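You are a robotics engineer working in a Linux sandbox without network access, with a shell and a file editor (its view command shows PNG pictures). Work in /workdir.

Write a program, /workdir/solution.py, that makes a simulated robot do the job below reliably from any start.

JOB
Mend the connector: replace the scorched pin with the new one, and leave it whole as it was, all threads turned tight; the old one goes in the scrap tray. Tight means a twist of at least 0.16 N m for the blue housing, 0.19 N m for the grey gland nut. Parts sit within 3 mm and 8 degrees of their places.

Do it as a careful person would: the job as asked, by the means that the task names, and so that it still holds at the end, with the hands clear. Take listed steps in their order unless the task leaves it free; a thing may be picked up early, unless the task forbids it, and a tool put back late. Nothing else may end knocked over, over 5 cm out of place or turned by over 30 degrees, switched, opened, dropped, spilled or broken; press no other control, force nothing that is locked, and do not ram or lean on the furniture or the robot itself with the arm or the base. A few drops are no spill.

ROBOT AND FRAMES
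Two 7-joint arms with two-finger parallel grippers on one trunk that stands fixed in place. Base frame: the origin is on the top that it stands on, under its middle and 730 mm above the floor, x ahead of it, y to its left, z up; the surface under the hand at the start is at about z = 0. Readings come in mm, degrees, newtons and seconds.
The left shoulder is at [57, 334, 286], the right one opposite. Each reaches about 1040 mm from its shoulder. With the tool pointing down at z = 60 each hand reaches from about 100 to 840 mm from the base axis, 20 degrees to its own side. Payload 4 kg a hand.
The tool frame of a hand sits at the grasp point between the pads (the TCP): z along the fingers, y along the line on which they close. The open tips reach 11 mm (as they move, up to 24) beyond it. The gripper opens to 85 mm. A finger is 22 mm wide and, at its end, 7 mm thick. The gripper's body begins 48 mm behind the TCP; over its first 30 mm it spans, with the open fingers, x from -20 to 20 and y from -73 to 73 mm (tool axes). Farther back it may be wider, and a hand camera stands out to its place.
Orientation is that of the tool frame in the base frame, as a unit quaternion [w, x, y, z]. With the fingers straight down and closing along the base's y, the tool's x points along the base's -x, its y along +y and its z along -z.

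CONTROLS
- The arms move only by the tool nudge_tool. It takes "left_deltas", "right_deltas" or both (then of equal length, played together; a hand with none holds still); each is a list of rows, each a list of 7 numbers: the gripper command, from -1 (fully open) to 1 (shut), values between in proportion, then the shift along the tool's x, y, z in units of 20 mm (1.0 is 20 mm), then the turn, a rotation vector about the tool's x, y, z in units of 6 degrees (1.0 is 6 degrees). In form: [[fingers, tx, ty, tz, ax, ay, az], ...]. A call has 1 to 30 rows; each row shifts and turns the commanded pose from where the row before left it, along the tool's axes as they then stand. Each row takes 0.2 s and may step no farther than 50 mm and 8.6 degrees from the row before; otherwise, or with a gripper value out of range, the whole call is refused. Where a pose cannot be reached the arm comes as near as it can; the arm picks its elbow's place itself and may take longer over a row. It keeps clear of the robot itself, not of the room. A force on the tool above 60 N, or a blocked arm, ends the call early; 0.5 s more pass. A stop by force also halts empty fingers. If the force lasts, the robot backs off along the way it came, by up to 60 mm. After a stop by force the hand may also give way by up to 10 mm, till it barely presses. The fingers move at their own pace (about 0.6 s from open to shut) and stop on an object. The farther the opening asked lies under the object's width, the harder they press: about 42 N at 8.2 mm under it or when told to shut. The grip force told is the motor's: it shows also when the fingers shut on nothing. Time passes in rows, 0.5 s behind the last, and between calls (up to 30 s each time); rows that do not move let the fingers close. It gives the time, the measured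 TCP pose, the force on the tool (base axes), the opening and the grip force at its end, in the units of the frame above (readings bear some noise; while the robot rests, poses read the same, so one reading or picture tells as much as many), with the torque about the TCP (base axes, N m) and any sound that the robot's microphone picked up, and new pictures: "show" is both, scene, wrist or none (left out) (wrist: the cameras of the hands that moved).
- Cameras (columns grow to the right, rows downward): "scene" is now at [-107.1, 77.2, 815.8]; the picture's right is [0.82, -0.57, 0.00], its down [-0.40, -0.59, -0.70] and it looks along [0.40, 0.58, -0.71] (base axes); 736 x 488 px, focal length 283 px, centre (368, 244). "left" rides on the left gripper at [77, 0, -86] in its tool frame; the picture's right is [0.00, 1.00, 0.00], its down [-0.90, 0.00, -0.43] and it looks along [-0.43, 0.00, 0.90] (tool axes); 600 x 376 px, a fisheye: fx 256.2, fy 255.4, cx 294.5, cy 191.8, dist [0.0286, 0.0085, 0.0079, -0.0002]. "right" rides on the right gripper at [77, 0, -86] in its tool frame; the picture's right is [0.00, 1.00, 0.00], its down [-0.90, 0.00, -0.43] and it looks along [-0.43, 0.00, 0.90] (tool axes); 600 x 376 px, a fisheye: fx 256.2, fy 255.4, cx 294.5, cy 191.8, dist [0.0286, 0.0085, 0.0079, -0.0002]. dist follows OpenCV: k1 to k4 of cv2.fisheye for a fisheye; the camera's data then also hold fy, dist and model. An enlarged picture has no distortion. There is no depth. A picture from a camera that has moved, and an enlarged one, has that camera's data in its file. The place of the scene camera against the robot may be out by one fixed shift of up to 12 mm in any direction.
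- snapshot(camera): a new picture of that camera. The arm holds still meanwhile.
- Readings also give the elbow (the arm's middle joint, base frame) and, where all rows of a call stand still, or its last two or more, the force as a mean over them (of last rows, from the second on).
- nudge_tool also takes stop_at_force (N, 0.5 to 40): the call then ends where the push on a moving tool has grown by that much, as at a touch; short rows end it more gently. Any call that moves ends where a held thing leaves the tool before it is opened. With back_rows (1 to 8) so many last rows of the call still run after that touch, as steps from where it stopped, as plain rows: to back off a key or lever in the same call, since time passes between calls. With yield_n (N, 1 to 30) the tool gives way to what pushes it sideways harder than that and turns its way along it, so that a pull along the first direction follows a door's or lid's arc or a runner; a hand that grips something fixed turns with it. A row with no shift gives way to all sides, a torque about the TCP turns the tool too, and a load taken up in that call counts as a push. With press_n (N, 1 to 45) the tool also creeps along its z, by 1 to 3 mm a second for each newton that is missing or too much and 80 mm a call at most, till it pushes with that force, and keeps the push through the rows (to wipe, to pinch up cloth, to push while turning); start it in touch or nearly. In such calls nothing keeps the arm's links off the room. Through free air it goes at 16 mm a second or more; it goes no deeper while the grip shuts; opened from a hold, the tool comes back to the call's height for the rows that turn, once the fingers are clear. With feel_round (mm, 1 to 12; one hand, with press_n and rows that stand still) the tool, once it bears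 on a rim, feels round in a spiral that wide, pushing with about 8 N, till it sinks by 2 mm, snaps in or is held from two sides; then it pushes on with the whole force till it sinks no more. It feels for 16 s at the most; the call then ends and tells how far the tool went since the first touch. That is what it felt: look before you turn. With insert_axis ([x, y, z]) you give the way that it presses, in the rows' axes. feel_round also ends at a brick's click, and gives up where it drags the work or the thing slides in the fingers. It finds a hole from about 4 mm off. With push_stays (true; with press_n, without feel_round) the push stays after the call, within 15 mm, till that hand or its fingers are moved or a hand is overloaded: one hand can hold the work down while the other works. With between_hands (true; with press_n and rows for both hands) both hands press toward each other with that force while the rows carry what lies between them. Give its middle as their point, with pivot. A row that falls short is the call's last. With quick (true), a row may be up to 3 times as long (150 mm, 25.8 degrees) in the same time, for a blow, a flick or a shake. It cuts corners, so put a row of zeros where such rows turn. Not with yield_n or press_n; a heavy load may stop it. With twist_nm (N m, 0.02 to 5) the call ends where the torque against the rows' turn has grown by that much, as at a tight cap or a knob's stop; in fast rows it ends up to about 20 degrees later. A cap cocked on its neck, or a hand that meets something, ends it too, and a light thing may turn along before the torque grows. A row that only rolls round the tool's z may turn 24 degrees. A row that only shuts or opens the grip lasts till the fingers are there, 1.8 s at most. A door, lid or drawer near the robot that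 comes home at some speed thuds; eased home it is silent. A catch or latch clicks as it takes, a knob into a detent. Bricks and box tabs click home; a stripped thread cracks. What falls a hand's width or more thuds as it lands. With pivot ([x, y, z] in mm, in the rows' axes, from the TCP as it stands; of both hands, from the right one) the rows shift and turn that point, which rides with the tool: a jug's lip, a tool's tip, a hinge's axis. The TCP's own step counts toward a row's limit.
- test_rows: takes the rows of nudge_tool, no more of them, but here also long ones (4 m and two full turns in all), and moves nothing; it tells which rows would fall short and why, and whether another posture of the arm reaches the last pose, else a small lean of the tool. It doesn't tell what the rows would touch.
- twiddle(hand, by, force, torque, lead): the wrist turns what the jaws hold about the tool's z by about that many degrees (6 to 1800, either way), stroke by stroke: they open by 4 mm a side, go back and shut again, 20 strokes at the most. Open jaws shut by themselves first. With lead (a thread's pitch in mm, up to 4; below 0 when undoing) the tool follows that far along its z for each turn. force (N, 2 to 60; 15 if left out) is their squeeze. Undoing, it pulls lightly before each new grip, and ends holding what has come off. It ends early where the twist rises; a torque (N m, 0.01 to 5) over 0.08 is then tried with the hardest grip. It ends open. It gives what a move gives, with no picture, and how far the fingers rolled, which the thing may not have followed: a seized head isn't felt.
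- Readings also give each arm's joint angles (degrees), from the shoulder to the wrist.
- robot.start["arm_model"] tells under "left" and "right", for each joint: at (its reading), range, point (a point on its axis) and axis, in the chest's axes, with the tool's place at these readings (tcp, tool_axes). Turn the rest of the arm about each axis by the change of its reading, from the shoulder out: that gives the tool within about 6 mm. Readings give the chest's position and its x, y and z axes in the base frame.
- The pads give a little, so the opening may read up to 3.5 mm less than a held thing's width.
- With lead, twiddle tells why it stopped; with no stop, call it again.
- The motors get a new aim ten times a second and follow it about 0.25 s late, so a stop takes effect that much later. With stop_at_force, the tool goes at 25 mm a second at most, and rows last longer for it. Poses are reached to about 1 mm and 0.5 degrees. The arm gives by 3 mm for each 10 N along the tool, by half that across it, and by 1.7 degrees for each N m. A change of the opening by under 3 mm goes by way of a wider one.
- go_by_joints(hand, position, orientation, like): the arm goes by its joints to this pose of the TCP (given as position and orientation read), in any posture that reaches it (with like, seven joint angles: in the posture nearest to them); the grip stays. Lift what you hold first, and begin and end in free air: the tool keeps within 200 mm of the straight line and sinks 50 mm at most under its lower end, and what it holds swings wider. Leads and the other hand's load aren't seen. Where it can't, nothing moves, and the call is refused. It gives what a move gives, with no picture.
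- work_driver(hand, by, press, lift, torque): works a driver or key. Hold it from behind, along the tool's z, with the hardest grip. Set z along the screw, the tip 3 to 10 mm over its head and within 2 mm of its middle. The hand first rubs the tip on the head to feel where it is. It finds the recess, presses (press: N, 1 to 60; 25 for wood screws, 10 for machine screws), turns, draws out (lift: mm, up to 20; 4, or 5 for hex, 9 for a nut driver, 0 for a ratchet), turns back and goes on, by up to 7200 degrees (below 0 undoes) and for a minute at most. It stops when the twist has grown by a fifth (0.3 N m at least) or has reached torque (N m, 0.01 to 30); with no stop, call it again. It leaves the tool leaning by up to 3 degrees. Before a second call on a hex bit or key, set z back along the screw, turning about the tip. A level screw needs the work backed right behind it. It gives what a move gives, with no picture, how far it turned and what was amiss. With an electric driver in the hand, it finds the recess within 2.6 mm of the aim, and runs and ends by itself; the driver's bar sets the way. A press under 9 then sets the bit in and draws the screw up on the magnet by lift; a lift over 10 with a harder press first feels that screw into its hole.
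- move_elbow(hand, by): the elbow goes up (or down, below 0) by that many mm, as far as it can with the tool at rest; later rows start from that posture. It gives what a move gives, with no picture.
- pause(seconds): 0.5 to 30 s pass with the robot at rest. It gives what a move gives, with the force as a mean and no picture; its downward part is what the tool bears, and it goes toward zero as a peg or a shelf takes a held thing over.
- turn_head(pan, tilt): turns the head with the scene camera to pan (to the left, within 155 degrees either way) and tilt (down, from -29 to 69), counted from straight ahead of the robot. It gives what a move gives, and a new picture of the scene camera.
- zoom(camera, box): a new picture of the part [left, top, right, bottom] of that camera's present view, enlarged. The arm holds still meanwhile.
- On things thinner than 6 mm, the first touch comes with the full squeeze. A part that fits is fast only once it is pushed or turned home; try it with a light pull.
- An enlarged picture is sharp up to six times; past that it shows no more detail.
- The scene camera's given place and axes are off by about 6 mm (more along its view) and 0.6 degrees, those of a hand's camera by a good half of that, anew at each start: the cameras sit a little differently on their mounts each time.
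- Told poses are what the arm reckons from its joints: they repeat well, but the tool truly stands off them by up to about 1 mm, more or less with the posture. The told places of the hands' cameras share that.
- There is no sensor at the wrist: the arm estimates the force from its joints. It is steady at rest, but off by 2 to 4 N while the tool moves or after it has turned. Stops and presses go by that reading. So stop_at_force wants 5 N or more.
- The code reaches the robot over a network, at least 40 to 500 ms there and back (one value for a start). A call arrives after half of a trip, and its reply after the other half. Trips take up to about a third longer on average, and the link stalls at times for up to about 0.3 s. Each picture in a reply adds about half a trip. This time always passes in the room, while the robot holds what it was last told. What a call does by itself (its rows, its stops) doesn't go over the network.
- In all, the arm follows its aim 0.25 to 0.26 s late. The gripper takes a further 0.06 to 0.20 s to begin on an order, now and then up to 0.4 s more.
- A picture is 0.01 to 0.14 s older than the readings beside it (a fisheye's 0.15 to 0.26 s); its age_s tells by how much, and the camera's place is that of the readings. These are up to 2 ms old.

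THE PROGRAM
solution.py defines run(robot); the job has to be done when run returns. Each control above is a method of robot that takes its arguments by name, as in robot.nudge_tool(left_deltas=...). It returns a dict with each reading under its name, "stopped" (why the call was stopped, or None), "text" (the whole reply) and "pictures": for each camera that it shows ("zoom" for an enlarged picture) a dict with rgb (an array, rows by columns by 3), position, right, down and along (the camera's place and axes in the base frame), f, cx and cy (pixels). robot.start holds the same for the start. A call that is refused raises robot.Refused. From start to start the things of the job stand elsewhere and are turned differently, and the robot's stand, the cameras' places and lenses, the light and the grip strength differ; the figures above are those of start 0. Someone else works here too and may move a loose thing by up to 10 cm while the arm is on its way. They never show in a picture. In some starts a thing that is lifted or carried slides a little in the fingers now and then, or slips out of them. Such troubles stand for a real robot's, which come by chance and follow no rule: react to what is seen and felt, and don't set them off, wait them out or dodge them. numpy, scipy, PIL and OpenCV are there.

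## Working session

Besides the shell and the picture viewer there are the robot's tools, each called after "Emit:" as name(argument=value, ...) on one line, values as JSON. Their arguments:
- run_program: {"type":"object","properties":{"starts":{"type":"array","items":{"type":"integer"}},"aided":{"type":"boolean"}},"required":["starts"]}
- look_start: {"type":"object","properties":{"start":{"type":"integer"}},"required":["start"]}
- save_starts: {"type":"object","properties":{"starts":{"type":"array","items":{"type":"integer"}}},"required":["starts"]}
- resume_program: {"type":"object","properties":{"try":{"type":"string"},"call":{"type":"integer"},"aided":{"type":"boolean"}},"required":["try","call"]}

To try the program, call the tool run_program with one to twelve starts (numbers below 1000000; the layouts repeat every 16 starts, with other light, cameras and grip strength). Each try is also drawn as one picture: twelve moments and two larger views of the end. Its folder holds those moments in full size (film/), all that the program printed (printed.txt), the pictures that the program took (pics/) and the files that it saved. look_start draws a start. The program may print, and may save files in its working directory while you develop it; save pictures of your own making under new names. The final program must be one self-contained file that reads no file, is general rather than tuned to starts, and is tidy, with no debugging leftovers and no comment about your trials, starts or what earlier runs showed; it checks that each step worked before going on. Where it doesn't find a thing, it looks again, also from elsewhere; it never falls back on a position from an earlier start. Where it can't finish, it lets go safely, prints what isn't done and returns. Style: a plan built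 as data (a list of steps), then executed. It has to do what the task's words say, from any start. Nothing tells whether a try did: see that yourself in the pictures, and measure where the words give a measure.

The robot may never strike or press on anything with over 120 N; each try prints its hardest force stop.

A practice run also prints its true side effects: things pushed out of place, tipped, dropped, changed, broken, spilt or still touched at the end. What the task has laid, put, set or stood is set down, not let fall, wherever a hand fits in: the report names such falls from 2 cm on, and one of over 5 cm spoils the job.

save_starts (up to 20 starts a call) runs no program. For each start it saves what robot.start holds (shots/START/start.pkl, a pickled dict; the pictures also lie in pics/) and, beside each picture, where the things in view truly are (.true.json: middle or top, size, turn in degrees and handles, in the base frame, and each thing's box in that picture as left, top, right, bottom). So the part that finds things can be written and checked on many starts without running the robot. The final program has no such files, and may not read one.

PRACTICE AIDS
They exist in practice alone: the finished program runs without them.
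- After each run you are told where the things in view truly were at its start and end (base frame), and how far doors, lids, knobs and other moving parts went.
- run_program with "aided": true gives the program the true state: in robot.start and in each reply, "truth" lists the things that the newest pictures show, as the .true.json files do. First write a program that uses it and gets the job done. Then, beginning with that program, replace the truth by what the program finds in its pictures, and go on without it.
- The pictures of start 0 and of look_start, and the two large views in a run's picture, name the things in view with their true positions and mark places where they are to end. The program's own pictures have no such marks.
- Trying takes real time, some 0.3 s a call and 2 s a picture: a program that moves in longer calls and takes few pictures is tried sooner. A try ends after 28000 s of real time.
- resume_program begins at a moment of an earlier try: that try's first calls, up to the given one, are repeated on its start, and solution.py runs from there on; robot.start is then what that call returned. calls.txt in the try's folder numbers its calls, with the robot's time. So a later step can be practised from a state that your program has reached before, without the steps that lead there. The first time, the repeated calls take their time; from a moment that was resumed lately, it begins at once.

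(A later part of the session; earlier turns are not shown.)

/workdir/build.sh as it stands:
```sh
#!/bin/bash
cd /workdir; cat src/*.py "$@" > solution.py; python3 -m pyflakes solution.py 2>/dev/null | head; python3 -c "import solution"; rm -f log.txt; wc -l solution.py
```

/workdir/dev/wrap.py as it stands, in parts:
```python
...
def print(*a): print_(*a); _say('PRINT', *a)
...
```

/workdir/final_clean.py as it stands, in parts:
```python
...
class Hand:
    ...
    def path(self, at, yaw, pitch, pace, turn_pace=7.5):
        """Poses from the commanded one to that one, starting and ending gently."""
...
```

Emit:
run_program(starts=[66,67,68,69,70,71,72,73,74,75,76,77])

```text
start 66: the program ran to its end; ended at 540 s after 260 calls; force stops 0; side effects: none; picture: runs/048_start66/film.png
truly, at the start (base frame, mm): new pin middle [354.0, 495.0, 43.0], turned -135.0 degrees; blue shroud middle [399.0, 619.0, 49.0], turned -135.0 degrees; blue housing middle [400.0, 619.0, 105.0], turned -135.0 degrees; grey gland nut middle [400.0, 619.0, 143.0], turned -135.0 degrees; scrap top [251.0, 541.0, 14.0], turned -135.0 degrees; switch bar leaflet middle [513.0, -32.0, 133.0], turned -135.0 degrees; white face plate middle [332.0, -7.0, 15.0], turned -135.0 degrees; frame rest middle [410.0, 71.0, 5.0], turned -135.0 degrees; cream dimmer knob middle [247.0, 0.0, 8.0], turned -135.0 degrees; grey back box middle [347.0, 134.0, 13.0], turned -135.0 degrees; black grid middle [488.0, 148.0, 15.0], turned -135.0 degrees; brass lamp shell middle [460.0, 452.0, 13.0], turned -135.0 degrees; blue switch module middle [417.0, 403.0, 13.0], turned -135.0 degrees; red rocker middle [209.0, 39.0, 6.0], turned -135.0 degrees; orange lens middle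 [205.0, -42.0, 7.0], turned -135.0 degrees; black skirt ring middle [509.0, 502.0, 14.0], turned -135.0 degrees
truly, at the end (base frame, mm): new pin middle [402.0, 631.0, 63.0], turned -135.0 degrees; blue pin middle [387.0, 615.0, 63.0], turned -135.0 degrees; green pin middle [409.0, 609.0, 63.0], turned -135.0 degrees; red pin keeper middle [399.0, 617.0, 92.0], turned -135.0 degrees; black cord clamp middle [400.0, 618.0, 119.0], turned -135.0 degrees; blue shroud middle [399.0, 619.0, 49.0], turned -135.0 degrees; blue housing middle [400.0, 619.0, 105.0], turned 157.0 degrees; grey gland nut middle [400.0, 619.0, 143.0], turned 157.0 degrees; scorched pin middle [251.0, 540.0, 19.0], turned 152.0 degrees; scrap top [250.0, 539.0, 14.0], turned -135.0 degrees; steel holder middle [400.0, 619.0, 28.0], turned -135.0 degrees; repair work board middle [400.0, 618.0, 20.0], turned -135.0 degrees; switch bar leaflet middle [513.0, -32.0, 133.0], turned -135.0 degrees; black skirt ring middle [509.0, 502.0, 14.0], turned -135.0 degrees; scrap tray middle [250.0, 539.0, 21.0], turned -135.0 degrees; brass lamp shell middle [460.0, 452.0, 13.0], turned -135.0 degrees
The connector is mended and the scorched pin lies in the scrap tray.

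start 67: the program ran to its end; ended at 538 s after 254 calls; force stops 0; side effects: none; picture: runs/048_start67/film.png
truly, at the start (base frame, mm): new pin middle [354.0, 424.0, 43.0], turned -135.0 degrees; black cord clamp middle [400.0, 548.0, 119.0], turned -135.0 degrees; blue shroud middle [399.0, 548.0, 49.0], turned -135.0 degrees; blue housing middle [400.0, 548.0, 105.0], turned -135.0 degrees; grey gland nut middle [400.0, 548.0, 143.0], turned -135.0 degrees; scrap top [251.0, 470.0, 14.0], turned -135.0 degrees; steel holder middle [400.0, 548.0, 28.0], turned -135.0 degrees; repair work board middle [400.0, 548.0, 20.0], turned -135.0 degrees; black skirt ring middle [509.0, 431.0, 14.0], turned -135.0 degrees; switch bar leaflet middle [513.0, -103.0, 133.0], turned -135.0 degrees; scrap tray middle [251.0, 470.0, 21.0], turned -135.0 degrees; grey back box middle [346.0, 64.0, 13.0], turned -135.0 degrees; black grid middle [488.0, 78.0, 15.0], turned -135.0 degrees; frame rest middle [410.0, 0.0, 5.0], turned -135.0 degrees; brass lamp shell middle [460.0, 382.0, 13.0], turned -135.0 degrees; white face plate middle [332.0, -78.0, 15.0], turned -135.0 degrees
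truly, at the end (base frame, mm): new pin middle [403.0, 561.0, 63.0], turned -140.0 degrees; blue pin middle [386.0, 547.0, 63.0], turned -140.0 degrees; green pin middle [407.0, 539.0, 63.0], turned -140.0 degrees; red pin keeper middle [399.0, 549.0, 92.0], turned -140.0 degrees; black cord clamp middle [398.0, 550.0, 119.0], turned -139.0 degrees; blue shroud middle [399.0, 549.0, 49.0], turned -140.0 degrees; blue housing middle [399.0, 549.0, 105.0], turned 151.0 degrees; grey gland nut middle [399.0, 549.0, 143.0], turned 151.0 degrees; scorched pin middle [252.0, 475.0, 19.0], turned 148.0 degrees; scrap top [250.0, 469.0, 14.0], turned -135.0 degrees; steel holder middle [399.0, 549.0, 28.0], turned -140.0 degrees; repair work board middle [400.0, 548.0, 20.0], turned -135.0 degrees; black skirt ring middle [509.0, 431.0, 14.0], turned -135.0 degrees; scrap tray middle [250.0, 469.0, 21.0], turned -135.0 degrees; brass lamp shell middle [460.0, 382.0, 13.0], turned -135.0 degrees; blue switch module middle [417.0, 332.0, 13.0], turned -135.0 degrees
The connector is mended and the scorched pin lies in the scrap tray.

start 68: the program ran to its end; ended at 489 s after 247 calls; force stops 0; side effects: none; picture: runs/048_start68/film.png
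truly, at the start (base frame, mm): new pin middle [354.0, 424.0, 43.0], turned -135.0 degrees; black cord clamp middle [400.0, 548.0, 119.0], turned -135.0 degrees; blue shroud middle [399.0, 548.0, 49.0], turned -135.0 degrees; blue housing middle [400.0, 548.0, 105.0], turned -135.0 degrees; grey gland nut middle [400.0, 548.0, 143.0], turned -135.0 degrees; scrap top [251.0, 470.0, 14.0], turned -135.0 degrees; switch bar leaflet middle [513.0, -103.0, 133.0], turned -135.0 degrees; grey back box middle [346.0, 64.0, 13.0], turned -135.0 degrees; frame rest middle [410.0, 0.0, 5.0], turned -135.0 degrees; white face plate middle [332.0, -78.0, 15.0], turned -135.0 degrees; black grid middle [488.0, 78.0, 15.0], turned -135.0 degrees; cream dimmer knob middle [247.0, -71.0, 8.0], turned -135.0 degrees; steel holder middle [400.0, 548.0, 28.0], turned -135.0 degrees; red switch module middle [481.0, 184.0, 13.0], turned -135.0 degrees; red rocker middle [209.0, -32.0, 6.0], turned -135.0 degrees; repair work board middle [400.0, 548.0, 20.0], turned -135.0 degrees
truly, at the end (base frame, mm): new pin middle [405.0, 561.0, 63.0], turned -144.0 degrees; blue pin middle [388.0, 545.0, 63.0], turned -137.0 degrees; green pin middle [409.0, 539.0, 63.0], turned -137.0 degrees; red pin keeper middle [401.0, 549.0, 92.0], turned -137.0 degrees; black cord clamp middle [402.0, 549.0, 119.0], turned -135.0 degrees; blue shroud middle [400.0, 548.0, 49.0], turned -137.0 degrees; blue housing middle [400.0, 548.0, 105.0], turned 154.0 degrees; grey gland nut middle [400.0, 548.0, 143.0], turned 154.0 degrees; scorched pin middle [252.0, 472.0, 19.0], turned 150.0 degrees; scrap top [251.0, 469.0, 14.0], turned -135.0 degrees; steel holder middle [400.0, 548.0, 28.0], turned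 -137.0 degrees; switch bar leaflet middle [513.0, -103.0, 133.0], turned -135.0 degrees; grey back box middle [346.0, 64.0, 13.0], turned -135.0 degrees; repair work board middle [400.0, 548.0, 20.0], turned -135.0 degrees; frame rest middle [410.0, 0.0, 5.0], turned -135.0 degrees; white face plate middle [332.0, -78.0, 15.0], turned -135.0 degrees
The connector is mended and the scorched pin lies in the scrap tray.

start 69: the program ran to its end; ended at 507 s after 256 calls; force stops 0; side effects: none; picture: runs/048_start69/film.png
truly, at the start (base frame, mm): new pin middle [354.0, 424.0, 43.0], turned -135.0 degrees; red pin keeper middle [400.0, 548.0, 92.0], turned -135.0 degrees; black cord clamp middle [400.0, 548.0, 119.0], turned -135.0 degrees; blue shroud middle [399.0, 548.0, 49.0], turned -135.0 degrees; blue housing middle [400.0, 548.0, 105.0], turned -135.0 degrees; grey gland nut middle [400.0, 548.0, 143.0], turned -135.0 degrees; scrap top [251.0, 470.0, 14.0], turned -135.0 degrees; steel holder middle [400.0, 548.0, 28.0], turned -135.0 degrees; switch bar leaflet middle [513.0, -103.0, 133.0], turned -135.0 degrees; repair work board middle [400.0, 548.0, 20.0], turned -135.0 degrees; black skirt ring middle [509.0, 431.0, 14.0], turned -135.0 degrees; brass lamp shell middle [460.0, 382.0, 13.0], turned -135.0 degrees; black grid middle [488.0, 78.0, 15.0], turned -135.0 degrees; black skirt ring middle [562.0, 378.0, 14.0], turned -135.0 degrees; frame rest middle [410.0, 0.0, 5.0], turned -135.0 degrees; blue switch module middle [417.0, 332.0, 13.0], turned -135.0 degrees
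truly, at the end (base frame, mm): new pin middle [404.0, 560.0, 63.0], turned -138.0 degrees; blue pin middle [387.0, 545.0, 63.0], turned -138.0 degrees; green pin middle [409.0, 538.0, 63.0], turned -138.0 degrees; red pin keeper middle [400.0, 547.0, 92.0], turned -137.0 degrees; black cord clamp middle [401.0, 548.0, 119.0], turned -137.0 degrees; blue shroud middle [399.0, 548.0, 49.0], turned -138.0 degrees; blue housing middle [400.0, 548.0, 105.0], turned 152.0 degrees; grey gland nut middle [400.0, 548.0, 143.0], turned 152.0 degrees; scorched pin middle [251.0, 473.0, 19.0], turned 150.0 degrees; scrap top [251.0, 469.0, 14.0], turned -135.0 degrees; steel holder middle [400.0, 548.0, 28.0], turned -138.0 degrees; repair work board middle [400.0, 548.0, 20.0], turned -135.0 degrees; switch bar leaflet middle [513.0, -103.0, 133.0], turned -135.0 degrees; black skirt ring middle [509.0, 431.0, 14.0], turned -135.0 degrees; scrap tray middle [251.0, 469.0, 21.0], turned -135.0 degrees; brass lamp shell middle [460.0, 382.0, 13.0], turned -135.0 degrees
The connector is mended and the scorched pin lies in the scrap tray.

start 70: the program ran to its end; ended at 542 s after 253 calls; force stops 0; side effects: none; picture: runs/048_start70/film.png
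truly, at the start (base frame, mm): new pin middle [354.0, 424.0, 43.0], turned -135.0 degrees; black cord clamp middle [400.0, 548.0, 119.0], turned -135.0 degrees; blue shroud middle [399.0, 548.0, 49.0], turned -135.0 degrees; blue housing middle [400.0, 548.0, 105.0], turned -135.0 degrees; grey gland nut middle [400.0, 548.0, 143.0], turned -135.0 degrees; scrap top [251.0, 470.0, 14.0], turned -135.0 degrees; switch bar leaflet middle [513.0, -103.0, 133.0], turned -135.0 degrees; steel holder middle [400.0, 548.0, 28.0], turned -135.0 degrees; repair work board middle [400.0, 548.0, 20.0], turned -135.0 degrees; frame rest middle [410.0, 0.0, 5.0], turned -135.0 degrees; white face plate middle [332.0, -78.0, 15.0], turned -135.0 degrees; grey back box middle [346.0, 64.0, 13.0], turned -135.0 degrees; black grid middle [488.0, 78.0, 15.0], turned -135.0 degrees; black skirt ring middle [509.0, 431.0, 14.0], turned -135.0 degrees; cream dimmer knob middle [247.0, -71.0, 8.0], turned -135.0 degrees; brass lamp shell middle [460.0, 382.0, 13.0], turned -135.0 degrees
truly, at the end (base frame, mm): new pin middle [404.0, 560.0, 63.0], turned -140.0 degrees; blue pin middle [387.0, 546.0, 63.0], turned -140.0 degrees; green pin middle [408.0, 539.0, 63.0], turned -140.0 degrees; red pin keeper middle [400.0, 548.0, 92.0], turned -139.0 degrees; black cord clamp middle [400.0, 548.0, 119.0], turned -139.0 degrees; blue shroud middle [400.0, 549.0, 49.0], turned -140.0 degrees; blue housing middle [400.0, 549.0, 105.0], turned 151.0 degrees; grey gland nut middle [400.0, 549.0, 143.0], turned 151.0 degrees; scorched pin middle [253.0, 471.0, 19.0], turned 151.0 degrees; scrap top [251.0, 469.0, 14.0], turned -135.0 degrees; steel holder middle [400.0, 549.0, 28.0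], turned -140.0 degrees; repair work board middle [400.0, 548.0, 20.0], turned -135.0 degrees; switch bar leaflet middle [513.0, -103.0, 133.0], turned -135.0 degrees; frame rest middle [410.0, 0.0, 5.0], turned -135.0 degrees; white face plate middle [332.0, -78.0, 15.0], turned -135.0 degrees; black skirt ring middle [509.0, 431.0, 14.0], turned -135.0 degrees
The connector is mended and the scorched pin lies in the scrap tray.

start 71: the program ran to its end; ended at 519 s after 260 calls; force stops 0; side effects: none; picture: runs/048_start71/film.png
truly, at the start (base frame, mm): new pin middle [354.0, 424.0, 43.0], turned -135.0 degrees; black cord clamp middle [400.0, 548.0, 119.0], turned -135.0 degrees; blue shroud middle [399.0, 548.0, 49.0], turned -135.0 degrees; blue housing middle [400.0, 548.0, 105.0], turned -135.0 degrees; grey gland nut middle [400.0, 548.0, 143.0], turned -135.0 degrees; scrap top [251.0, 470.0, 14.0], turned -135.0 degrees; steel holder middle [400.0, 548.0, 28.0], turned -135.0 degrees; switch bar leaflet middle [513.0, -103.0, 133.0], turned -135.0 degrees; repair work board middle [400.0, 548.0, 20.0], turned -135.0 degrees; white face plate middle [332.0, -78.0, 15.0], turned -135.0 degrees; frame rest middle [410.0, 0.0, 5.0], turned -135.0 degrees; grey back box middle [346.0, 64.0, 13.0], turned -135.0 degrees; black grid middle [488.0, 78.0, 15.0], turned -135.0 degrees; black skirt ring middle [509.0, 431.0, 14.0], turned -135.0 degrees; cream dimmer knob middle [247.0, -71.0, 8.0], turned -135.0 degrees; red rocker middle [209.0, -32.0, 6.0], turned -135.0 degrees
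truly, at the end (base frame, mm): new pin middle [403.0, 561.0, 63.0], turned -138.0 degrees; blue pin middle [386.0, 546.0, 63.0], turned -138.0 degrees; red pin keeper middle [399.0, 549.0, 92.0], turned -140.0 degrees; black cord clamp middle [400.0, 550.0, 119.0], turned -134.0 degrees; blue shroud middle [399.0, 549.0, 49.0], turned -138.0 degrees; blue housing middle [399.0, 549.0, 105.0], turned 153.0 degrees; grey gland nut middle [399.0, 549.0, 143.0], turned 153.0 degrees; scorched pin middle [252.0, 471.0, 19.0], turned 159.0 degrees; scrap top [251.0, 471.0, 14.0], turned -135.0 degrees; steel holder middle [399.0, 549.0, 28.0], turned -138.0 degrees; repair work board middle [400.0, 548.0, 20.0], turned -135.0 degrees; switch bar leaflet middle [513.0, -103.0, 133.0], turned -135.0 degrees; black skirt ring middle [509.0, 431.0, 14.0], turned -135.0 degrees; scrap tray middle [251.0, 471.0, 21.0], turned -135.0 degrees; white face plate middle [332.0, -78.0, 15.0], turned -135.0 degrees; frame rest middle [410.0, 0.0, 5.0], turned -135.0 degrees
The connector is mended and the scorched pin lies in the scrap tray.

start 72: the program ran to its end; ended at 634 s after 278 calls; force stops 0; side effects: none; picture: runs/048_start72/film.png
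truly, at the start (base frame, mm): new pin middle [354.0, 424.0, 43.0], turned -135.0 degrees; black cord clamp middle [400.0, 548.0, 119.0], turned -135.0 degrees; blue shroud middle [399.0, 548.0, 49.0], turned -135.0 degrees; blue housing middle [400.0, 548.0, 105.0], turned -135.0 degrees; grey gland nut middle [400.0, 548.0, 143.0], turned -135.0 degrees; scrap top [251.0, 470.0, 14.0], turned -135.0 degrees; switch bar leaflet middle [513.0, -103.0, 133.0], turned -135.0 degrees; grey back box middle [346.0, 64.0, 13.0], turned -135.0 degrees; frame rest middle [410.0, 0.0, 5.0], turned -135.0 degrees; black grid middle [488.0, 78.0, 15.0], turned -135.0 degrees; white face plate middle [332.0, -78.0, 15.0], turned -135.0 degrees; steel holder middle [400.0, 548.0, 28.0], turned -135.0 degrees; cream dimmer knob middle [247.0, -71.0, 8.0], turned -135.0 degrees; repair work board middle [400.0, 548.0, 20.0], turned -135.0 degrees; red switch module middle [481.0, 184.0, 13.0], turned -135.0 degrees; red rocker middle [209.0, -32.0, 6.0], turned -135.0 degrees
truly, at the end (base frame, mm): new pin middle [403.0, 562.0, 63.0], turned -141.0 degrees; blue pin middle [386.0, 548.0, 63.0], turned -141.0 degrees; green pin middle [407.0, 540.0, 63.0], turned -141.0 degrees; red pin keeper middle [399.0, 550.0, 92.0], turned -141.0 degrees; black cord clamp middle [400.0, 551.0, 119.0], turned -141.0 degrees; blue shroud middle [399.0, 550.0, 49.0], turned -141.0 degrees; blue housing middle [399.0, 549.0, 105.0], turned 149.0 degrees; grey gland nut middle [399.0, 549.0, 143.0], turned 149.0 degrees; scorched pin middle [253.0, 473.0, 19.0], turned 148.0 degrees; scrap top [251.0, 470.0, 14.0], turned -135.0 degrees; steel holder middle [399.0, 549.0, 28.0], turned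 -141.0 degrees; repair work board middle [400.0, 548.0, 20.0], turned -135.0 degrees; switch bar leaflet middle [513.0, -103.0, 133.0], turned -135.0 degrees; grey back box middle [346.0, 64.0, 13.0], turned -135.0 degrees; frame rest middle [410.0, 0.0, 5.0], turned -135.0 degrees; black skirt ring middle [509.0, 431.0, 14.0], turned -135.0 degrees
put back the pin keeper: the fingers did not close on the keeper
The connector is mended and the scorched pin lies in the scrap tray.

start 73: the program ran to its end; ended at 526 s after 255 calls; force stops 0; side effects: none; picture: runs/048_start73/film.png
truly, at the start (base frame, mm): new pin middle [354.0, 424.0, 43.0], turned -135.0 degrees; black cord clamp middle [400.0, 548.0, 119.0], turned -135.0 degrees; blue shroud middle [399.0, 548.0, 49.0], turned -135.0 degrees; blue housing middle [400.0, 548.0, 105.0], turned -135.0 degrees; grey gland nut middle [400.0, 548.0, 143.0], turned -135.0 degrees; scrap top [259.0, 457.0, 14.0], turned 0.0 degrees; steel holder middle [400.0, 548.0, 28.0], turned -135.0 degrees; black skirt ring middle [509.0, 431.0, 14.0], turned -135.0 degrees; repair work board middle [400.0, 548.0, 20.0], turned -135.0 degrees; brass lamp shell middle [460.0, 382.0, 13.0], turned -135.0 degrees; blue switch module middle [417.0, 332.0, 13.0], turned -135.0 degrees; switch bar leaflet middle [513.0, -103.0, 133.0], turned -135.0 degrees; scrap tray middle [259.0, 457.0, 21.0], turned 0.0 degrees; black skirt ring middle [562.0, 378.0, 14.0], turned -135.0 degrees; grey back box middle [346.0, 64.0, 13.0], turned -135.0 degrees; brass lamp shell middle [513.0, 329.0, 13.0], turned -135.0 degrees
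truly, at the end (base frame, mm): new pin middle [404.0, 560.0, 63.0], turned -151.0 degrees; blue pin middle [388.0, 545.0, 63.0], turned -138.0 degrees; green pin middle [409.0, 539.0, 63.0], turned -137.0 degrees; black cord clamp middle [401.0, 547.0, 119.0], turned -136.0 degrees; blue shroud middle [400.0, 548.0, 49.0], turned -137.0 degrees; blue housing middle [400.0, 548.0, 105.0], turned 134.0 degrees; grey gland nut middle [400.0, 548.0, 143.0], turned 134.0 degrees; scorched pin middle [259.0, 456.0, 19.0], turned 99.0 degrees; scrap top [258.0, 456.0, 14.0], turned 0.0 degrees; steel holder middle [400.0, 548.0, 28.0], turned -137.0 degrees; repair work board middle [400.0, 548.0, 20.0], turned -135.0 degrees; black skirt ring middle [509.0, 431.0, 14.0], turned -135.0 degrees; scrap tray middle [258.0, 456.0, 21.0], turned 0.0 degrees; switch bar leaflet middle [513.0, -103.0, 133.0], turned -135.0 degrees; brass lamp shell middle [460.0, 382.0, 13.0], turned -135.0 degrees; grey back box middle [346.0, 64.0, 13.0], turned -135.0 degrees
The connector is mended and the scorched pin lies in the scrap tray.

start 74: the program ran to its end; ended at 520 s after 249 calls; force stops 0; side effects: none; picture: runs/048_start74/film.png
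truly, at the start (base frame, mm): new pin middle [354.0, 424.0, 43.0], turned -135.0 degrees; black cord clamp middle [400.0, 548.0, 119.0], turned -135.0 degrees; blue shroud middle [399.0, 548.0, 49.0], turned -135.0 degrees; blue housing middle [400.0, 548.0, 105.0], turned -135.0 degrees; grey gland nut middle [400.0, 548.0, 143.0], turned -135.0 degrees; scrap top [251.0, 470.0, 14.0], turned -135.0 degrees; grey back box middle [346.0, 64.0, 13.0], turned -135.0 degrees; switch bar leaflet middle [513.0, -103.0, 133.0], turned -135.0 degrees; frame rest middle [410.0, 0.0, 5.0], turned -135.0 degrees; black grid middle [488.0, 78.0, 15.0], turned -135.0 degrees; white face plate middle [332.0, -78.0, 15.0], turned -135.0 degrees; steel holder middle [400.0, 548.0, 28.0], turned -135.0 degrees; red switch module middle [481.0, 184.0, 13.0], turned -135.0 degrees; repair work board middle [400.0, 548.0, 20.0], turned -135.0 degrees; grey dimmer module middle [428.0, 237.0, 14.0], turned -135.0 degrees; cream dimmer knob middle [247.0, -71.0, 8.0], turned -135.0 degrees
truly, at the end (base frame, mm): new pin middle [403.0, 561.0, 63.0], turned -137.0 degrees; blue pin middle [387.0, 546.0, 63.0], turned -136.0 degrees; green pin middle [409.0, 540.0, 63.0], turned -136.0 degrees; black cord clamp middle [399.0, 550.0, 119.0], turned -137.0 degrees; blue shroud middle [400.0, 549.0, 49.0], turned -136.0 degrees; blue housing middle [400.0, 549.0, 105.0], turned 154.0 degrees; grey gland nut middle [400.0, 549.0, 143.0], turned 154.0 degrees; scorched pin middle [252.0, 473.0, 19.0], turned 149.0 degrees; scrap top [251.0, 470.0, 14.0], turned -135.0 degrees; steel holder middle [400.0, 549.0, 28.0], turned -136.0 degrees; repair work board middle [400.0, 548.0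, 20.0], turned -135.0 degrees; grey back box middle [346.0, 64.0, 13.0], turned -135.0 degrees; switch bar leaflet middle [513.0, -103.0, 133.0], turned -135.0 degrees; frame rest middle [410.0, 0.0, 5.0], turned -135.0 degrees; black grid middle [488.0, 78.0, 15.0], turned -135.0 degrees; black skirt ring middle [509.0, 431.0, 14.0], turned -135.0 degrees
The connector is mended and the scorched pin lies in the scrap tray.

start 75: the program ran to its end; ended at 546 s after 273 calls; force stops 0; side effects: none; picture: runs/048_start75/film.png
truly, at the start (base frame, mm): new pin middle [354.0, 424.0, 43.0], turned -135.0 degrees; red pin keeper middle [400.0, 548.0, 92.0], turned -135.0 degrees; black cord clamp middle [400.0, 548.0, 119.0], turned -135.0 degrees; blue shroud middle [399.0, 548.0, 49.0], turned -135.0 degrees; blue housing middle [400.0, 548.0, 105.0], turned -135.0 degrees; grey gland nut middle [400.0, 548.0, 143.0], turned -135.0 degrees; scrap top [251.0, 470.0, 14.0], turned -135.0 degrees; steel holder middle [400.0, 548.0, 28.0], turned -135.0 degrees; repair work board middle [400.0, 548.0, 20.0], turned -135.0 degrees; switch bar leaflet middle [513.0, -103.0, 133.0], turned -135.0 degrees; grey back box middle [346.0, 64.0, 13.0], turned -135.0 degrees; black skirt ring middle [509.0, 431.0, 14.0], turned -135.0 degrees; frame rest middle [410.0, 0.0, 5.0], turned -135.0 degrees; black grid middle [488.0, 78.0, 15.0], turned -135.0 degrees; white face plate middle [332.0, -78.0, 15.0], turned -135.0 degrees; brass lamp shell middle [460.0, 382.0, 13.0], turned -135.0 degrees
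truly, at the end (base frame, mm): new pin middle [404.0, 560.0, 63.0], turned -137.0 degrees; blue pin middle [388.0, 545.0, 63.0], turned -136.0 degrees; green pin middle [409.0, 539.0, 63.0], turned -137.0 degrees; black cord clamp middle [401.0, 548.0, 119.0], turned -136.0 degrees; blue shroud middle [400.0, 548.0, 49.0], turned -137.0 degrees; blue housing middle [400.0, 548.0, 105.0], turned 152.0 degrees; grey gland nut middle [400.0, 548.0, 143.0], turned 152.0 degrees; scorched pin middle [253.0, 473.0, 19.0], turned 149.0 degrees; scrap top [252.0, 470.0, 14.0], turned -135.0 degrees; steel holder middle [400.0, 548.0, 28.0], turned -137.0 degrees; repair work board middle [400.0, 548.0, 20.0], turned -135.0 degrees; switch bar leaflet middle [513.0, -103.0, 133.0], turned -135.0 degrees; black skirt ring middle [509.0, 431.0, 14.0], turned -135.0 degrees; scrap tray middle [252.0, 470.0, 21.0], turned -135.0 degrees; grey back box middle [346.0, 64.0, 13.0], turned -135.0 degrees; brass lamp shell middle [460.0, 382.0, 13.0], turned -135.0 degrees
The connector is mended and the scorched pin lies in the scrap tray.

start 76: the program ran to its end; ended at 326 s after 152 calls; force stops 0; side effects: none; picture: runs/048_start76/film.png
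truly, at the start (base frame, mm): new pin middle [354.0, 424.0, 43.0], turned -135.0 degrees; blue shroud middle [399.0, 548.0, 49.0], turned -135.0 degrees; blue housing middle [400.0, 548.0, 105.0], turned -135.0 degrees; grey gland nut middle [400.0, 548.0, 143.0], turned -135.0 degrees; scrap top [251.0, 470.0, 14.0], turned -135.0 degrees; grey back box middle [346.0, 64.0, 13.0], turned -135.0 degrees; switch bar leaflet middle [513.0, -103.0, 133.0], turned -135.0 degrees; frame rest middle [410.0, 0.0, 5.0], turned -135.0 degrees; black grid middle [488.0, 78.0, 15.0], turned -135.0 degrees; white face plate middle [332.0, -78.0, 15.0], turned -135.0 degrees; red switch module middle [481.0, 184.0, 13.0], turned -135.0 degrees; grey dimmer module middle [428.0, 237.0, 14.0], turned -135.0 degrees; cream dimmer knob middle [247.0, -71.0, 8.0], turned -135.0 degrees; red rocker middle [209.0, -32.0, 6.0], turned -135.0 degrees; white outlet module middle [375.0, 290.0, 11.0], turned -135.0 degrees; white outlet module middle [523.0, 226.0, 11.0], turned -135.0 degrees
truly, at the end (base frame, mm): new pin middle [354.0, 424.0, 43.0], turned -135.0 degrees; blue pin middle [387.0, 544.0, 63.0], turned -135.0 degrees; green pin middle [409.0, 539.0, 63.0], turned -135.0 degrees; red pin keeper middle [400.0, 548.0, 92.0], turned -135.0 degrees; white liner middle [455.0, 696.0, 25.0], turned -27.0 degrees; black cord clamp middle [456.0, 696.0, 46.0], turned -25.0 degrees; blue shroud middle [400.0, 548.0, 49.0], turned -135.0 degrees; blue housing middle [502.0, 668.0, 49.0], turned 156.0 degrees; grey gland nut middle [502.0, 668.0, 87.0], turned 156.0 degrees; scrap top [251.0, 470.0, 14.0], turned -135.0 degrees; grey back box middle [346.0, 64.0, 13.0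], turned -135.0 degrees; steel holder middle [400.0, 548.0, 28.0], turned -135.0 degrees; switch bar leaflet middle [513.0, -103.0, 133.0], turned -135.0 degrees; frame rest middle [410.0, 0.0, 5.0], turned -135.0 degrees; black grid middle [488.0, 78.0, 15.0], turned -135.0 degrees; repair work board middle [400.0, 548.0, 20.0], turned -135.0 degrees
set aside the liner with the cord clamp: the place on the board is taken
set aside the liner with the cord clamp: the place on the board is taken
set aside the liner with the cord clamp: the place on the board is taken
set aside the liner with the cord clamp: the place on the board is taken
set aside the liner with the cord clamp: the place on the board is taken
set aside the liner with the cord clamp: the place on the board is taken
set aside the liner with the cord clamp: the place on the board is taken
set aside the liner with the cord clamp: the place on the board is taken
set aside the liner with the cord clamp: there is no room on the board for the liner
set aside the liner with the cord clamp: there is no room on the board for the liner
Not done: set aside the liner with the cord clamp; tell which pin is scorched; set aside the pin keeper; lay the scorched pin in the scrap tray; put in the new pin; put back the pin keeper; put back the liner with the cord clamp; put back the housing; screw the housing tight; screw the gland nut tight

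start 77: the program ran to its end; ended at 578 s after 256 calls; force stops 0; side effects: none; picture: runs/048_start77/film.png
truly, at the start (base frame, mm): new pin middle [354.0, 424.0, 43.0], turned -135.0 degrees; black cord clamp middle [400.0, 548.0, 119.0], turned -135.0 degrees; blue shroud middle [399.0, 548.0, 49.0], turned -135.0 degrees; blue housing middle [400.0, 548.0, 105.0], turned -135.0 degrees; grey gland nut middle [400.0, 548.0, 143.0], turned -135.0 degrees; scrap top [258.0, 445.0, 14.0], turned 48.0 degrees; switch bar leaflet middle [513.0, -103.0, 133.0], turned -135.0 degrees; grey back box middle [346.0, 64.0, 13.0], turned -135.0 degrees; frame rest middle [410.0, 0.0, 5.0], turned -135.0 degrees; white face plate middle [332.0, -78.0, 15.0], turned -135.0 degrees; black grid middle [488.0, 78.0, 15.0], turned -135.0 degrees; cream dimmer knob middle [247.0, -71.0, 8.0], turned -135.0 degrees; red rocker middle [209.0, -32.0, 6.0], turned -135.0 degrees; red switch module middle [481.0, 184.0, 13.0], turned -135.0 degrees; orange lens middle [205.0, -113.0, 7.0], turned -135.0 degrees; steel holder middle [400.0, 548.0, 28.0], turned -135.0 degrees
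truly, at the end (base frame, mm): new pin middle [404.0, 561.0, 63.0], turned -138.0 degrees; blue pin middle [387.0, 546.0, 63.0], turned -138.0 degrees; green pin middle [409.0, 539.0, 63.0], turned -138.0 degrees; black cord clamp middle [400.0, 549.0, 119.0], turned -138.0 degrees; blue shroud middle [399.0, 549.0, 49.0], turned -138.0 degrees; blue housing middle [400.0, 548.0, 105.0], turned 153.0 degrees; grey gland nut middle [400.0, 548.0, 143.0], turned 153.0 degrees; scorched pin middle [261.0, 447.0, 19.0], turned 156.0 degrees; scrap top [258.0, 444.0, 14.0], turned 47.0 degrees; steel holder middle [400.0, 548.0, 28.0], turned -138.0 degrees; repair work board middle [400.0, 548.0, 20.0], turned -135.0 degrees; switch bar leaflet middle [513.0, -103.0, 133.0], turned -135.0 degrees; grey back box middle [346.0, 64.0, 13.0], turned -135.0 degrees; frame rest middle [410.0, 0.0, 5.0], turned -135.0 degrees; black skirt ring middle [509.0, 431.0, 14.0], turned -135.0 degrees; white face plate middle [332.0, -78.0, 15.0], turned -135.0 degrees
The connector is mended and the scorched pin lies in the scrap tray.
```

```bash
cd /workdir && python - <<'E'
from PIL import Image, ImageDraw
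import glob,os
fs=sorted(glob.glob('runs/048_start76/pics/*_zoom.png'))
print([os.path.basename(f)[:3] for f in fs])
pick=[f for f in fs if 72<int(os.path.basename(f)[:3])][:12]
W=400
im=Image.new('RGB',(W*4,W*((len(pick)+3)//4)))
for i,f in enumerate(pick):
    a=Image.open(f).convert('RGB').resize((W,W)); ImageDraw.Draw(a).text((5,5),os.path.basename(f),fill='yellow'); im.paste(a,((i%4)*W,(i//4)*W))
im.save('tmp/s76.png')
E
sed -n 66,110p runs/048_start76/calls.txt | tr '\n' ';'; ./build.sh dev/wrap.py
```

```text
['007', '011', '014', '017', '019', '023', '027', '031', '058', '062', '068', '072', '076', '082', '086', '092', '095', '099', '103', '107', '110', '115', '118', '122', '126', '129', '133', '138', '141', '145', '149', '152', '156', '161', '164', '167', '172', '175', '177']
66 155.2 s nudge_tool;67 157.8 s nudge_tool;68 158.1 s zoom;69 163.1 s nudge_tool;70 169.8 s nudge_tool;71 171.3 s nudge_tool;72 172.6 s nudge_tool;73 172.8 s zoom;74 174.1 s nudge_tool;75 175.2 s nudge_tool;76 175.4 s zoom;77 178.2 s nudge_tool;78 182.5 s nudge_tool;79 182.7 s zoom;80 183.9 s nudge_tool;81 190.6 s nudge_tool;82 192.0 s nudge_tool;83 192.2 s zoom;84 193.5 s nudge_tool;85 194.6 s nudge_tool;86 194.8 s zoom;87 197.6 s nudge_tool;88 200.8 s nudge_tool;89 201.1 s zoom;90 202.2 s nudge_tool;91 208.9 s nudge_tool;92 210.5 s nudge_tool;93 210.7 s zoom;94 212.1 s nudge_tool;95 213.2 s nudge_tool;96 213.4 s zoom;97 215.9 s nudge_tool;98 221.4 s nudge_tool;99 221.6 s zoom;100 222.8 s nudge_tool;101 227.8 s nudge_tool;102 229.5 s nudge_tool;103 229.7 s zoom;104 231.1 s nudge_tool;105 232.2 s nudge_tool;106 232.4 s zoom;107 235.1 s nudge_tool;108 238.6 s nudge_tool;109 238.8 s zoom;110 240.0 s nudge_tool;1649 solution.py
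```

View /workdir/tmp/s76.png

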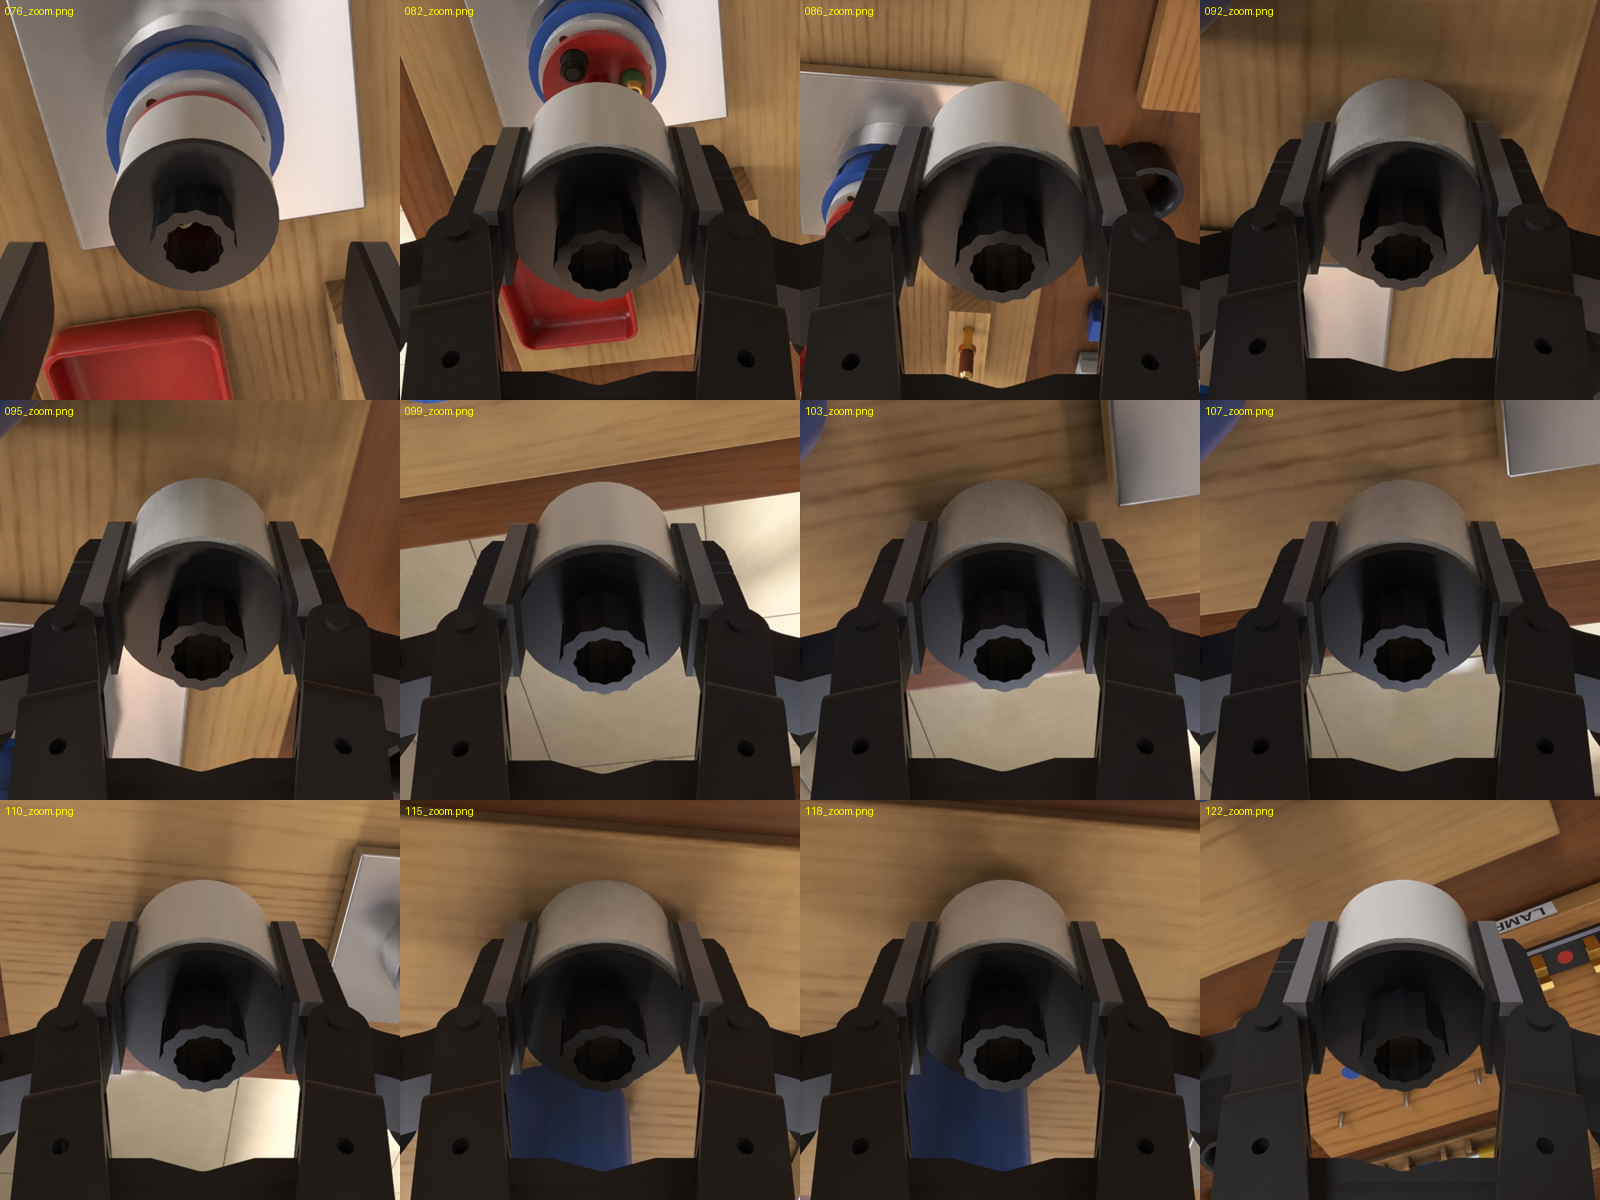

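Emit:
run_program(starts=[76], aided=true)

```text
start 76: the program ran to its end; ended at 544 s after 258 calls; force stops 0; side effects: none; picture: runs/049_start76/film.png
truly, at the start (base frame, mm): new pin middle [354.0, 424.0, 43.0], turned -135.0 degrees; blue shroud middle [399.0, 548.0, 49.0], turned -135.0 degrees; blue housing middle [400.0, 548.0, 105.0], turned -135.0 degrees; grey gland nut middle [400.0, 548.0, 143.0], turned -135.0 degrees; scrap top [251.0, 470.0, 14.0], turned -135.0 degrees; grey back box middle [346.0, 64.0, 13.0], turned -135.0 degrees; switch bar leaflet middle [513.0, -103.0, 133.0], turned -135.0 degrees; frame rest middle [410.0, 0.0, 5.0], turned -135.0 degrees; black grid middle [488.0, 78.0, 15.0], turned -135.0 degrees; white face plate middle [332.0, -78.0, 15.0], turned -135.0 degrees; red switch module middle [481.0, 184.0, 13.0], turned -135.0 degrees; grey dimmer module middle [428.0, 237.0, 14.0], turned -135.0 degrees; cream dimmer knob middle [247.0, -71.0, 8.0], turned -135.0 degrees; red rocker middle [209.0, -32.0, 6.0], turned -135.0 degrees; white outlet module middle [375.0, 290.0, 11.0], turned -135.0 degrees; white outlet module middle [523.0, 226.0, 11.0], turned -135.0 degrees
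truly, at the end (base frame, mm): new pin middle [404.0, 560.0, 63.0], turned -137.0 degrees; blue pin middle [388.0, 545.0, 63.0], turned -139.0 degrees; green pin middle [410.0, 538.0, 63.0], turned -138.0 degrees; black cord clamp middle [401.0, 547.0, 119.0], turned -130.0 degrees; blue shroud middle [400.0, 548.0, 49.0], turned -137.0 degrees; blue housing middle [400.0, 548.0, 105.0], turned 154.0 degrees; grey gland nut middle [400.0, 548.0, 143.0], turned 154.0 degrees; scorched pin middle [253.0, 470.0, 19.0], turned 151.0 degrees; scrap top [250.0, 468.0, 14.0], turned -135.0 degrees; steel holder middle [400.0, 548.0, 28.0], turned -137.0 degrees; repair work board middle [400.0, 548.0, 20.0], turned -135.0 degrees; grey back box middle [346.0, 64.0, 13.0], turned -135.0 degrees; black skirt ring middle [509.0, 431.0, 14.0], turned -135.0 degrees; switch bar leaflet middle [513.0, -103.0, 133.0], turned -135.0 degrees; frame rest middle [410.0, 0.0, 5.0], turned -135.0 degrees; black grid middle [488.0, 78.0, 15.0], turned -135.0 degrees
The connector is mended and the scorched pin lies in the scrap tray.
```

```bash
cd /workdir && cp final_clean.py solution.py && grep "CAL" runs/049_start76/log.txt; grep -n "STEP set aside the liner" -A42 runs/049_start76/log.txt | cut -c1-210; cat runs/048_start76/pics/092_zoom.json; cat dev/tools.py | head -60
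```

```text
   CAL [0.16, 0.06, -5.69] [-0.06, 0.0, -0.0] [400.18, 547.55, 65.17] 1.0
81:STEP set aside the liner with the cord clamp
82-#57 move<fly_over<hover<grasp<take t=138 p=[499.4, 664.8, 158.0] yaw=-145 pit=-0.1 f=[0.0, -2.0, -0.0] w=72.0 j=[-49, 42, -21, -9] 
83-#58 move<fly_over<hover<grasp<take t=140 p=[400.6, 547.8, 158.3] yaw=-145 pit=0.0 f=[2.0, -1.0, -1.0] w=72.0 j=[-50, 25, -24, -15] 
84-#59 fingers<hover<grasp<take<park t=142 p=[400.4, 548.2, 158.2] yaw=-145 pit=0.0 f=[1.0, -2.0, -0.0] w=61.9 j=[-50, 25, -24, -15] 
85-#60 look<remeasure<hover<grasp<take<park zoom 
86-      fit BASE x1 q=0.93 at=[399.8, 547.5, 9.2] yaw=34.6 lean=0.0 hand=[-1.0, -1.0, 149.1]
87-      fit LINER x4 q=0.89 at=[399.6, 547.3, 81.6] yaw=34.6 lean=0.2 hand=[-1.3, -0.9, 76.7]
88-#61 move<grasp<take<park t=143 p=[399.8, 547.1, 158.1] yaw=-145 pit=0.0 f=[0.0, -1.0, -1.0] w=61.9 j=[-50, 25, -24, -15] 
89-#62 feel<lower<grasp<take<park t=146 p=[399.7, 547.4, 109.7] yaw=-145 pit=-0.1 f=[0.0, -3.0, 2.0] w=61.9 j=[-48, 30, -22, -18] 
90-#63 fingers<close_on<grasp<take<park t=148 p=[399.7, 547.6, 109.9] yaw=-145 pit=-0.1 f=[-2.0, -2.0, 0.0] w=40.8 j=[-48, 30, -22, -18] 
91-      T white liner [400.0, 547.0, 136.0] -135.0 0 [121.0, 151.0]
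92-      T black cord clamp [400.0, 547.0, 157.0] -134.0 1 [147.0, 166.0]
93-#64 feel<take<park t=150 p=[399.9, 547.1, 147.7] yaw=-145 pit=0.0 f=[1.0, 2.0, -1.0] w=40.8 j=[-51, 26, -25, -16] 
94-#65 look<check_hold<take<park zoom 
95-      T white liner [400.0, 547.0, 157.0] -135.0 0 [142.0, 172.0]
96-      T black cord clamp [400.0, 547.0, 178.0] -135.0 1 [168.0, 187.0]
97-      fit LINER x1 q=0.92 at=[400.4, 546.5, 119.5] yaw=34.6 lean=0.5 hand=[-0.3, -0.5, 28.4]
98-#66 move<fly_over<put<park t=153 p=[400.1, 547.4, 168.7] yaw=-145 pit=-0.1 f=[3.0, 2.0, -1.0] w=40.8 j=[-51, 24, -25, -15] 
99-      T white liner [515.0, 575.0, 158.0] -120.0 0 [142.0, 173.0]
100-      T black cord clamp [515.0, 575.0, 178.0] -120.0 1 [168.0, 188.0]
101-#67 move<fly_over<put<park t=155 p=[514.6, 575.1, 169.3] yaw=-130 pit=-0.2 f=[2.0, 1.0, 0.0] w=40.8 j=[-39, 36, -19, -31] 
102-#68 look<check_hold<put<park zoom 
103-      fit LINER x1 q=0.92 at=[515.1, 574.3, 140.8] yaw=49.4 lean=1.1 hand=[-0.3, -0.5, 28.4]
104-#69 move<put<park t=157 p=[514.5, 575.1, 169.4] yaw=-130 pit=-0.2 f=[2.0, 1.0, 0.0] w=40.8 j=[-39, 36, -19, -31] 
105-      T white liner [515.0, 576.0, 40.0] -120.0 0 [25.0, 55.0]
106-      T black cord clamp [515.0, 576.0, 61.0] -120.0 1 [51.0, 70.0]
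107-#70 feel<put<park t=163 p=[515.1, 575.6, 51.8] yaw=-130 pit=-0.2 f=[-1.0, 0.0, -0.0] w=40.8 j=[-38, 46, -16, -34] 
108-      T white liner [516.0, 575.0, 28.0] -120.0 0 [13.0, 43.0]
109-      T black cord clamp [516.0, 575.0, 49.0] -120.0 1 [39.0, 59.0]
110-#71 feel<put<park t=165 p=[515.4, 575.1, 40.0] yaw=-130 pit=-0.2 f=[1.0, 2.0, 0.0] w=40.8 j=[-37, 47, -15, -34] 
111-      T white liner [515.0, 575.0, 25.0] -120.0 0 [10.0, 40.0]
112-      T black cord clamp [515.0, 575.0, 46.0] -120.0 1 [36.0, 55.0]
113-#72 feel<put<park t=166 p=[515.0, 575.1, 36.7] yaw=-130 pit=-0.2 f=[-1.0, -3.0, -0.0] w=40.8 j=[-37, 47, -15, -34] stopped in row 4 (left hand): the force on the tool changed by as much as was asked
114-#73 look<check_hold<put<park zoom 
115-      fit LINER x1 q=0.91 at=[515.4, 574.6, 8.4] yaw=49.4 lean=1.5 hand=[-0.3, -0.5, 28.4]
116-#74 fingers<let_go<put<park t=168 p=[515.0, 575.3, 36.7] yaw=-130 pit=-0.2 f=[-0.0, -2.0, -0.0] w=61.6 j=[-37, 47, -15, -34] 
117-#75 move<let_go<put<park t=170 p=[514.9, 575.1, 83.5] yaw=-130 pit=-0.2 f=[-1.0, -2.0, -0.0] w=61.6 j=[-38, 43, -16, -33] 
118-#76 look<remeasure<put<park zoom 
119-      fit LINER x4 q=0.94 at=[514.7, 574.4, 7.5] yaw=49.4 lean=0.3 hand=[-0.9, -0.8, 75.7]
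120-STEP tell which pin is scorched
121-#77 move<fly_over<tell_pins t=172 p=[514.7, 575.1, 138.1] yaw=-130 pit=-0.2 f=[-1.0, -3.0, -2.0] w=61.6 j=[-38, 38, -17, -31] 
122-#78 move<fly_over<tell_pins t=175 p=[399.6, 547.5, 144.0] yaw=-145 pit=-0.1 f=[-0.0, -3.0, 0.0] w=61.6 j=[-49, 26, -23, -16] 
123-#79 fingers<tell_pins t=176 p=[399.8, 547.4, 143.8] yaw=-145 pit=-0.1 f=[-1.0, -3.0, -0.0] w=61.6 j=[-49, 26, -23, -16] 
{"position": [562.9, 638.6, 121.0], "right": [0.7664, -0.6423, 0.0024], "down": [-0.5752, -0.6846, 0.4475], "along": [-0.2858, -0.3444, -0.8943], "f": 686.0, "cx": 301.6, "cy": 109.1, "age_s": 0.232}import sys, json, glob, os, cv2, numpy as np
sys.path.insert(0,'/workdir')
def load_src(files=None):
    g={'__name__':'sol'}
    import types
    m=types.ModuleType('sol'); sys.modules['sol']=m
    src=''.join(open(f).read() for f in (files or sorted(glob.glob('/workdir/src/*.py')))); src=src.replace("- lopsided)","- lopsided*globals().get('LOP',1))")
    exec(compile(src,'sol','exec'),m.__dict__)
    return m
S=load_src()
def picture(name):
    name=name[:-4] if name.endswith('.png') else name
    p=json.load(open(name+'.json')); p['rgb']=cv2.imread(name+'.png')[:,:,::-1].copy(); return p
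CAM=S.Pose(np.array([77.,0,-86]),np.array([[0,1,0],[-.9,0,-.43],[-.43,0,.9]]).T)
u,_,vt=np.linalg.svd(CAM.axes); CAM.axes=u@vt
def view(name,width=None,mount=None):
    v=S.View(picture(name),mount=mount)
    if width is not None: v.tool=v.told@CAM.inverse(); v.width=width
    return v
def draw(v,items,out=None,scale=1.,reach=1.):
    im=cv2.resize(np.ascontiguousarray(v.picture['rgb'][:,:,::-1]),None,fx=scale,fy=scale,interpolation=cv2.INTER_CUBIC)
    for it in items:
        sh,po=it[:2]; ot=it[2] if len(it)>2 else ()
        P,A,g,w=v.edges(sh,po,reach,ot)
        for p,gg,ww in zip(v.project(P),g,w):
            c=(0,255,0) if abs(gg)<.4 and ww>.5 else ((0,255,255) if ww>.5 else (255,0,255))
            cv2.circle(im,tuple(int(x) for x in (p+.5)*scale*16-8),16,c,-1,cv2.LINE_AA,4)
    if out: cv2.imwrite(out,im)
    return im
def mont(ims,cols,out):
    H=max(i.shape[0] for i in ims); W=max(i.shape[1] for i in ims); rows=(len(ims)+cols-1)//cols
    c=np.zeros((rows*H,cols*W,3),np.uint8)
    for k,i in enumerate(ims): c[k//cols*H:k//cols*H+i.shape[0],k%cols*W:k%cols*W+i.shape[1]]=i
    cv2.imwrite(out,c)
```

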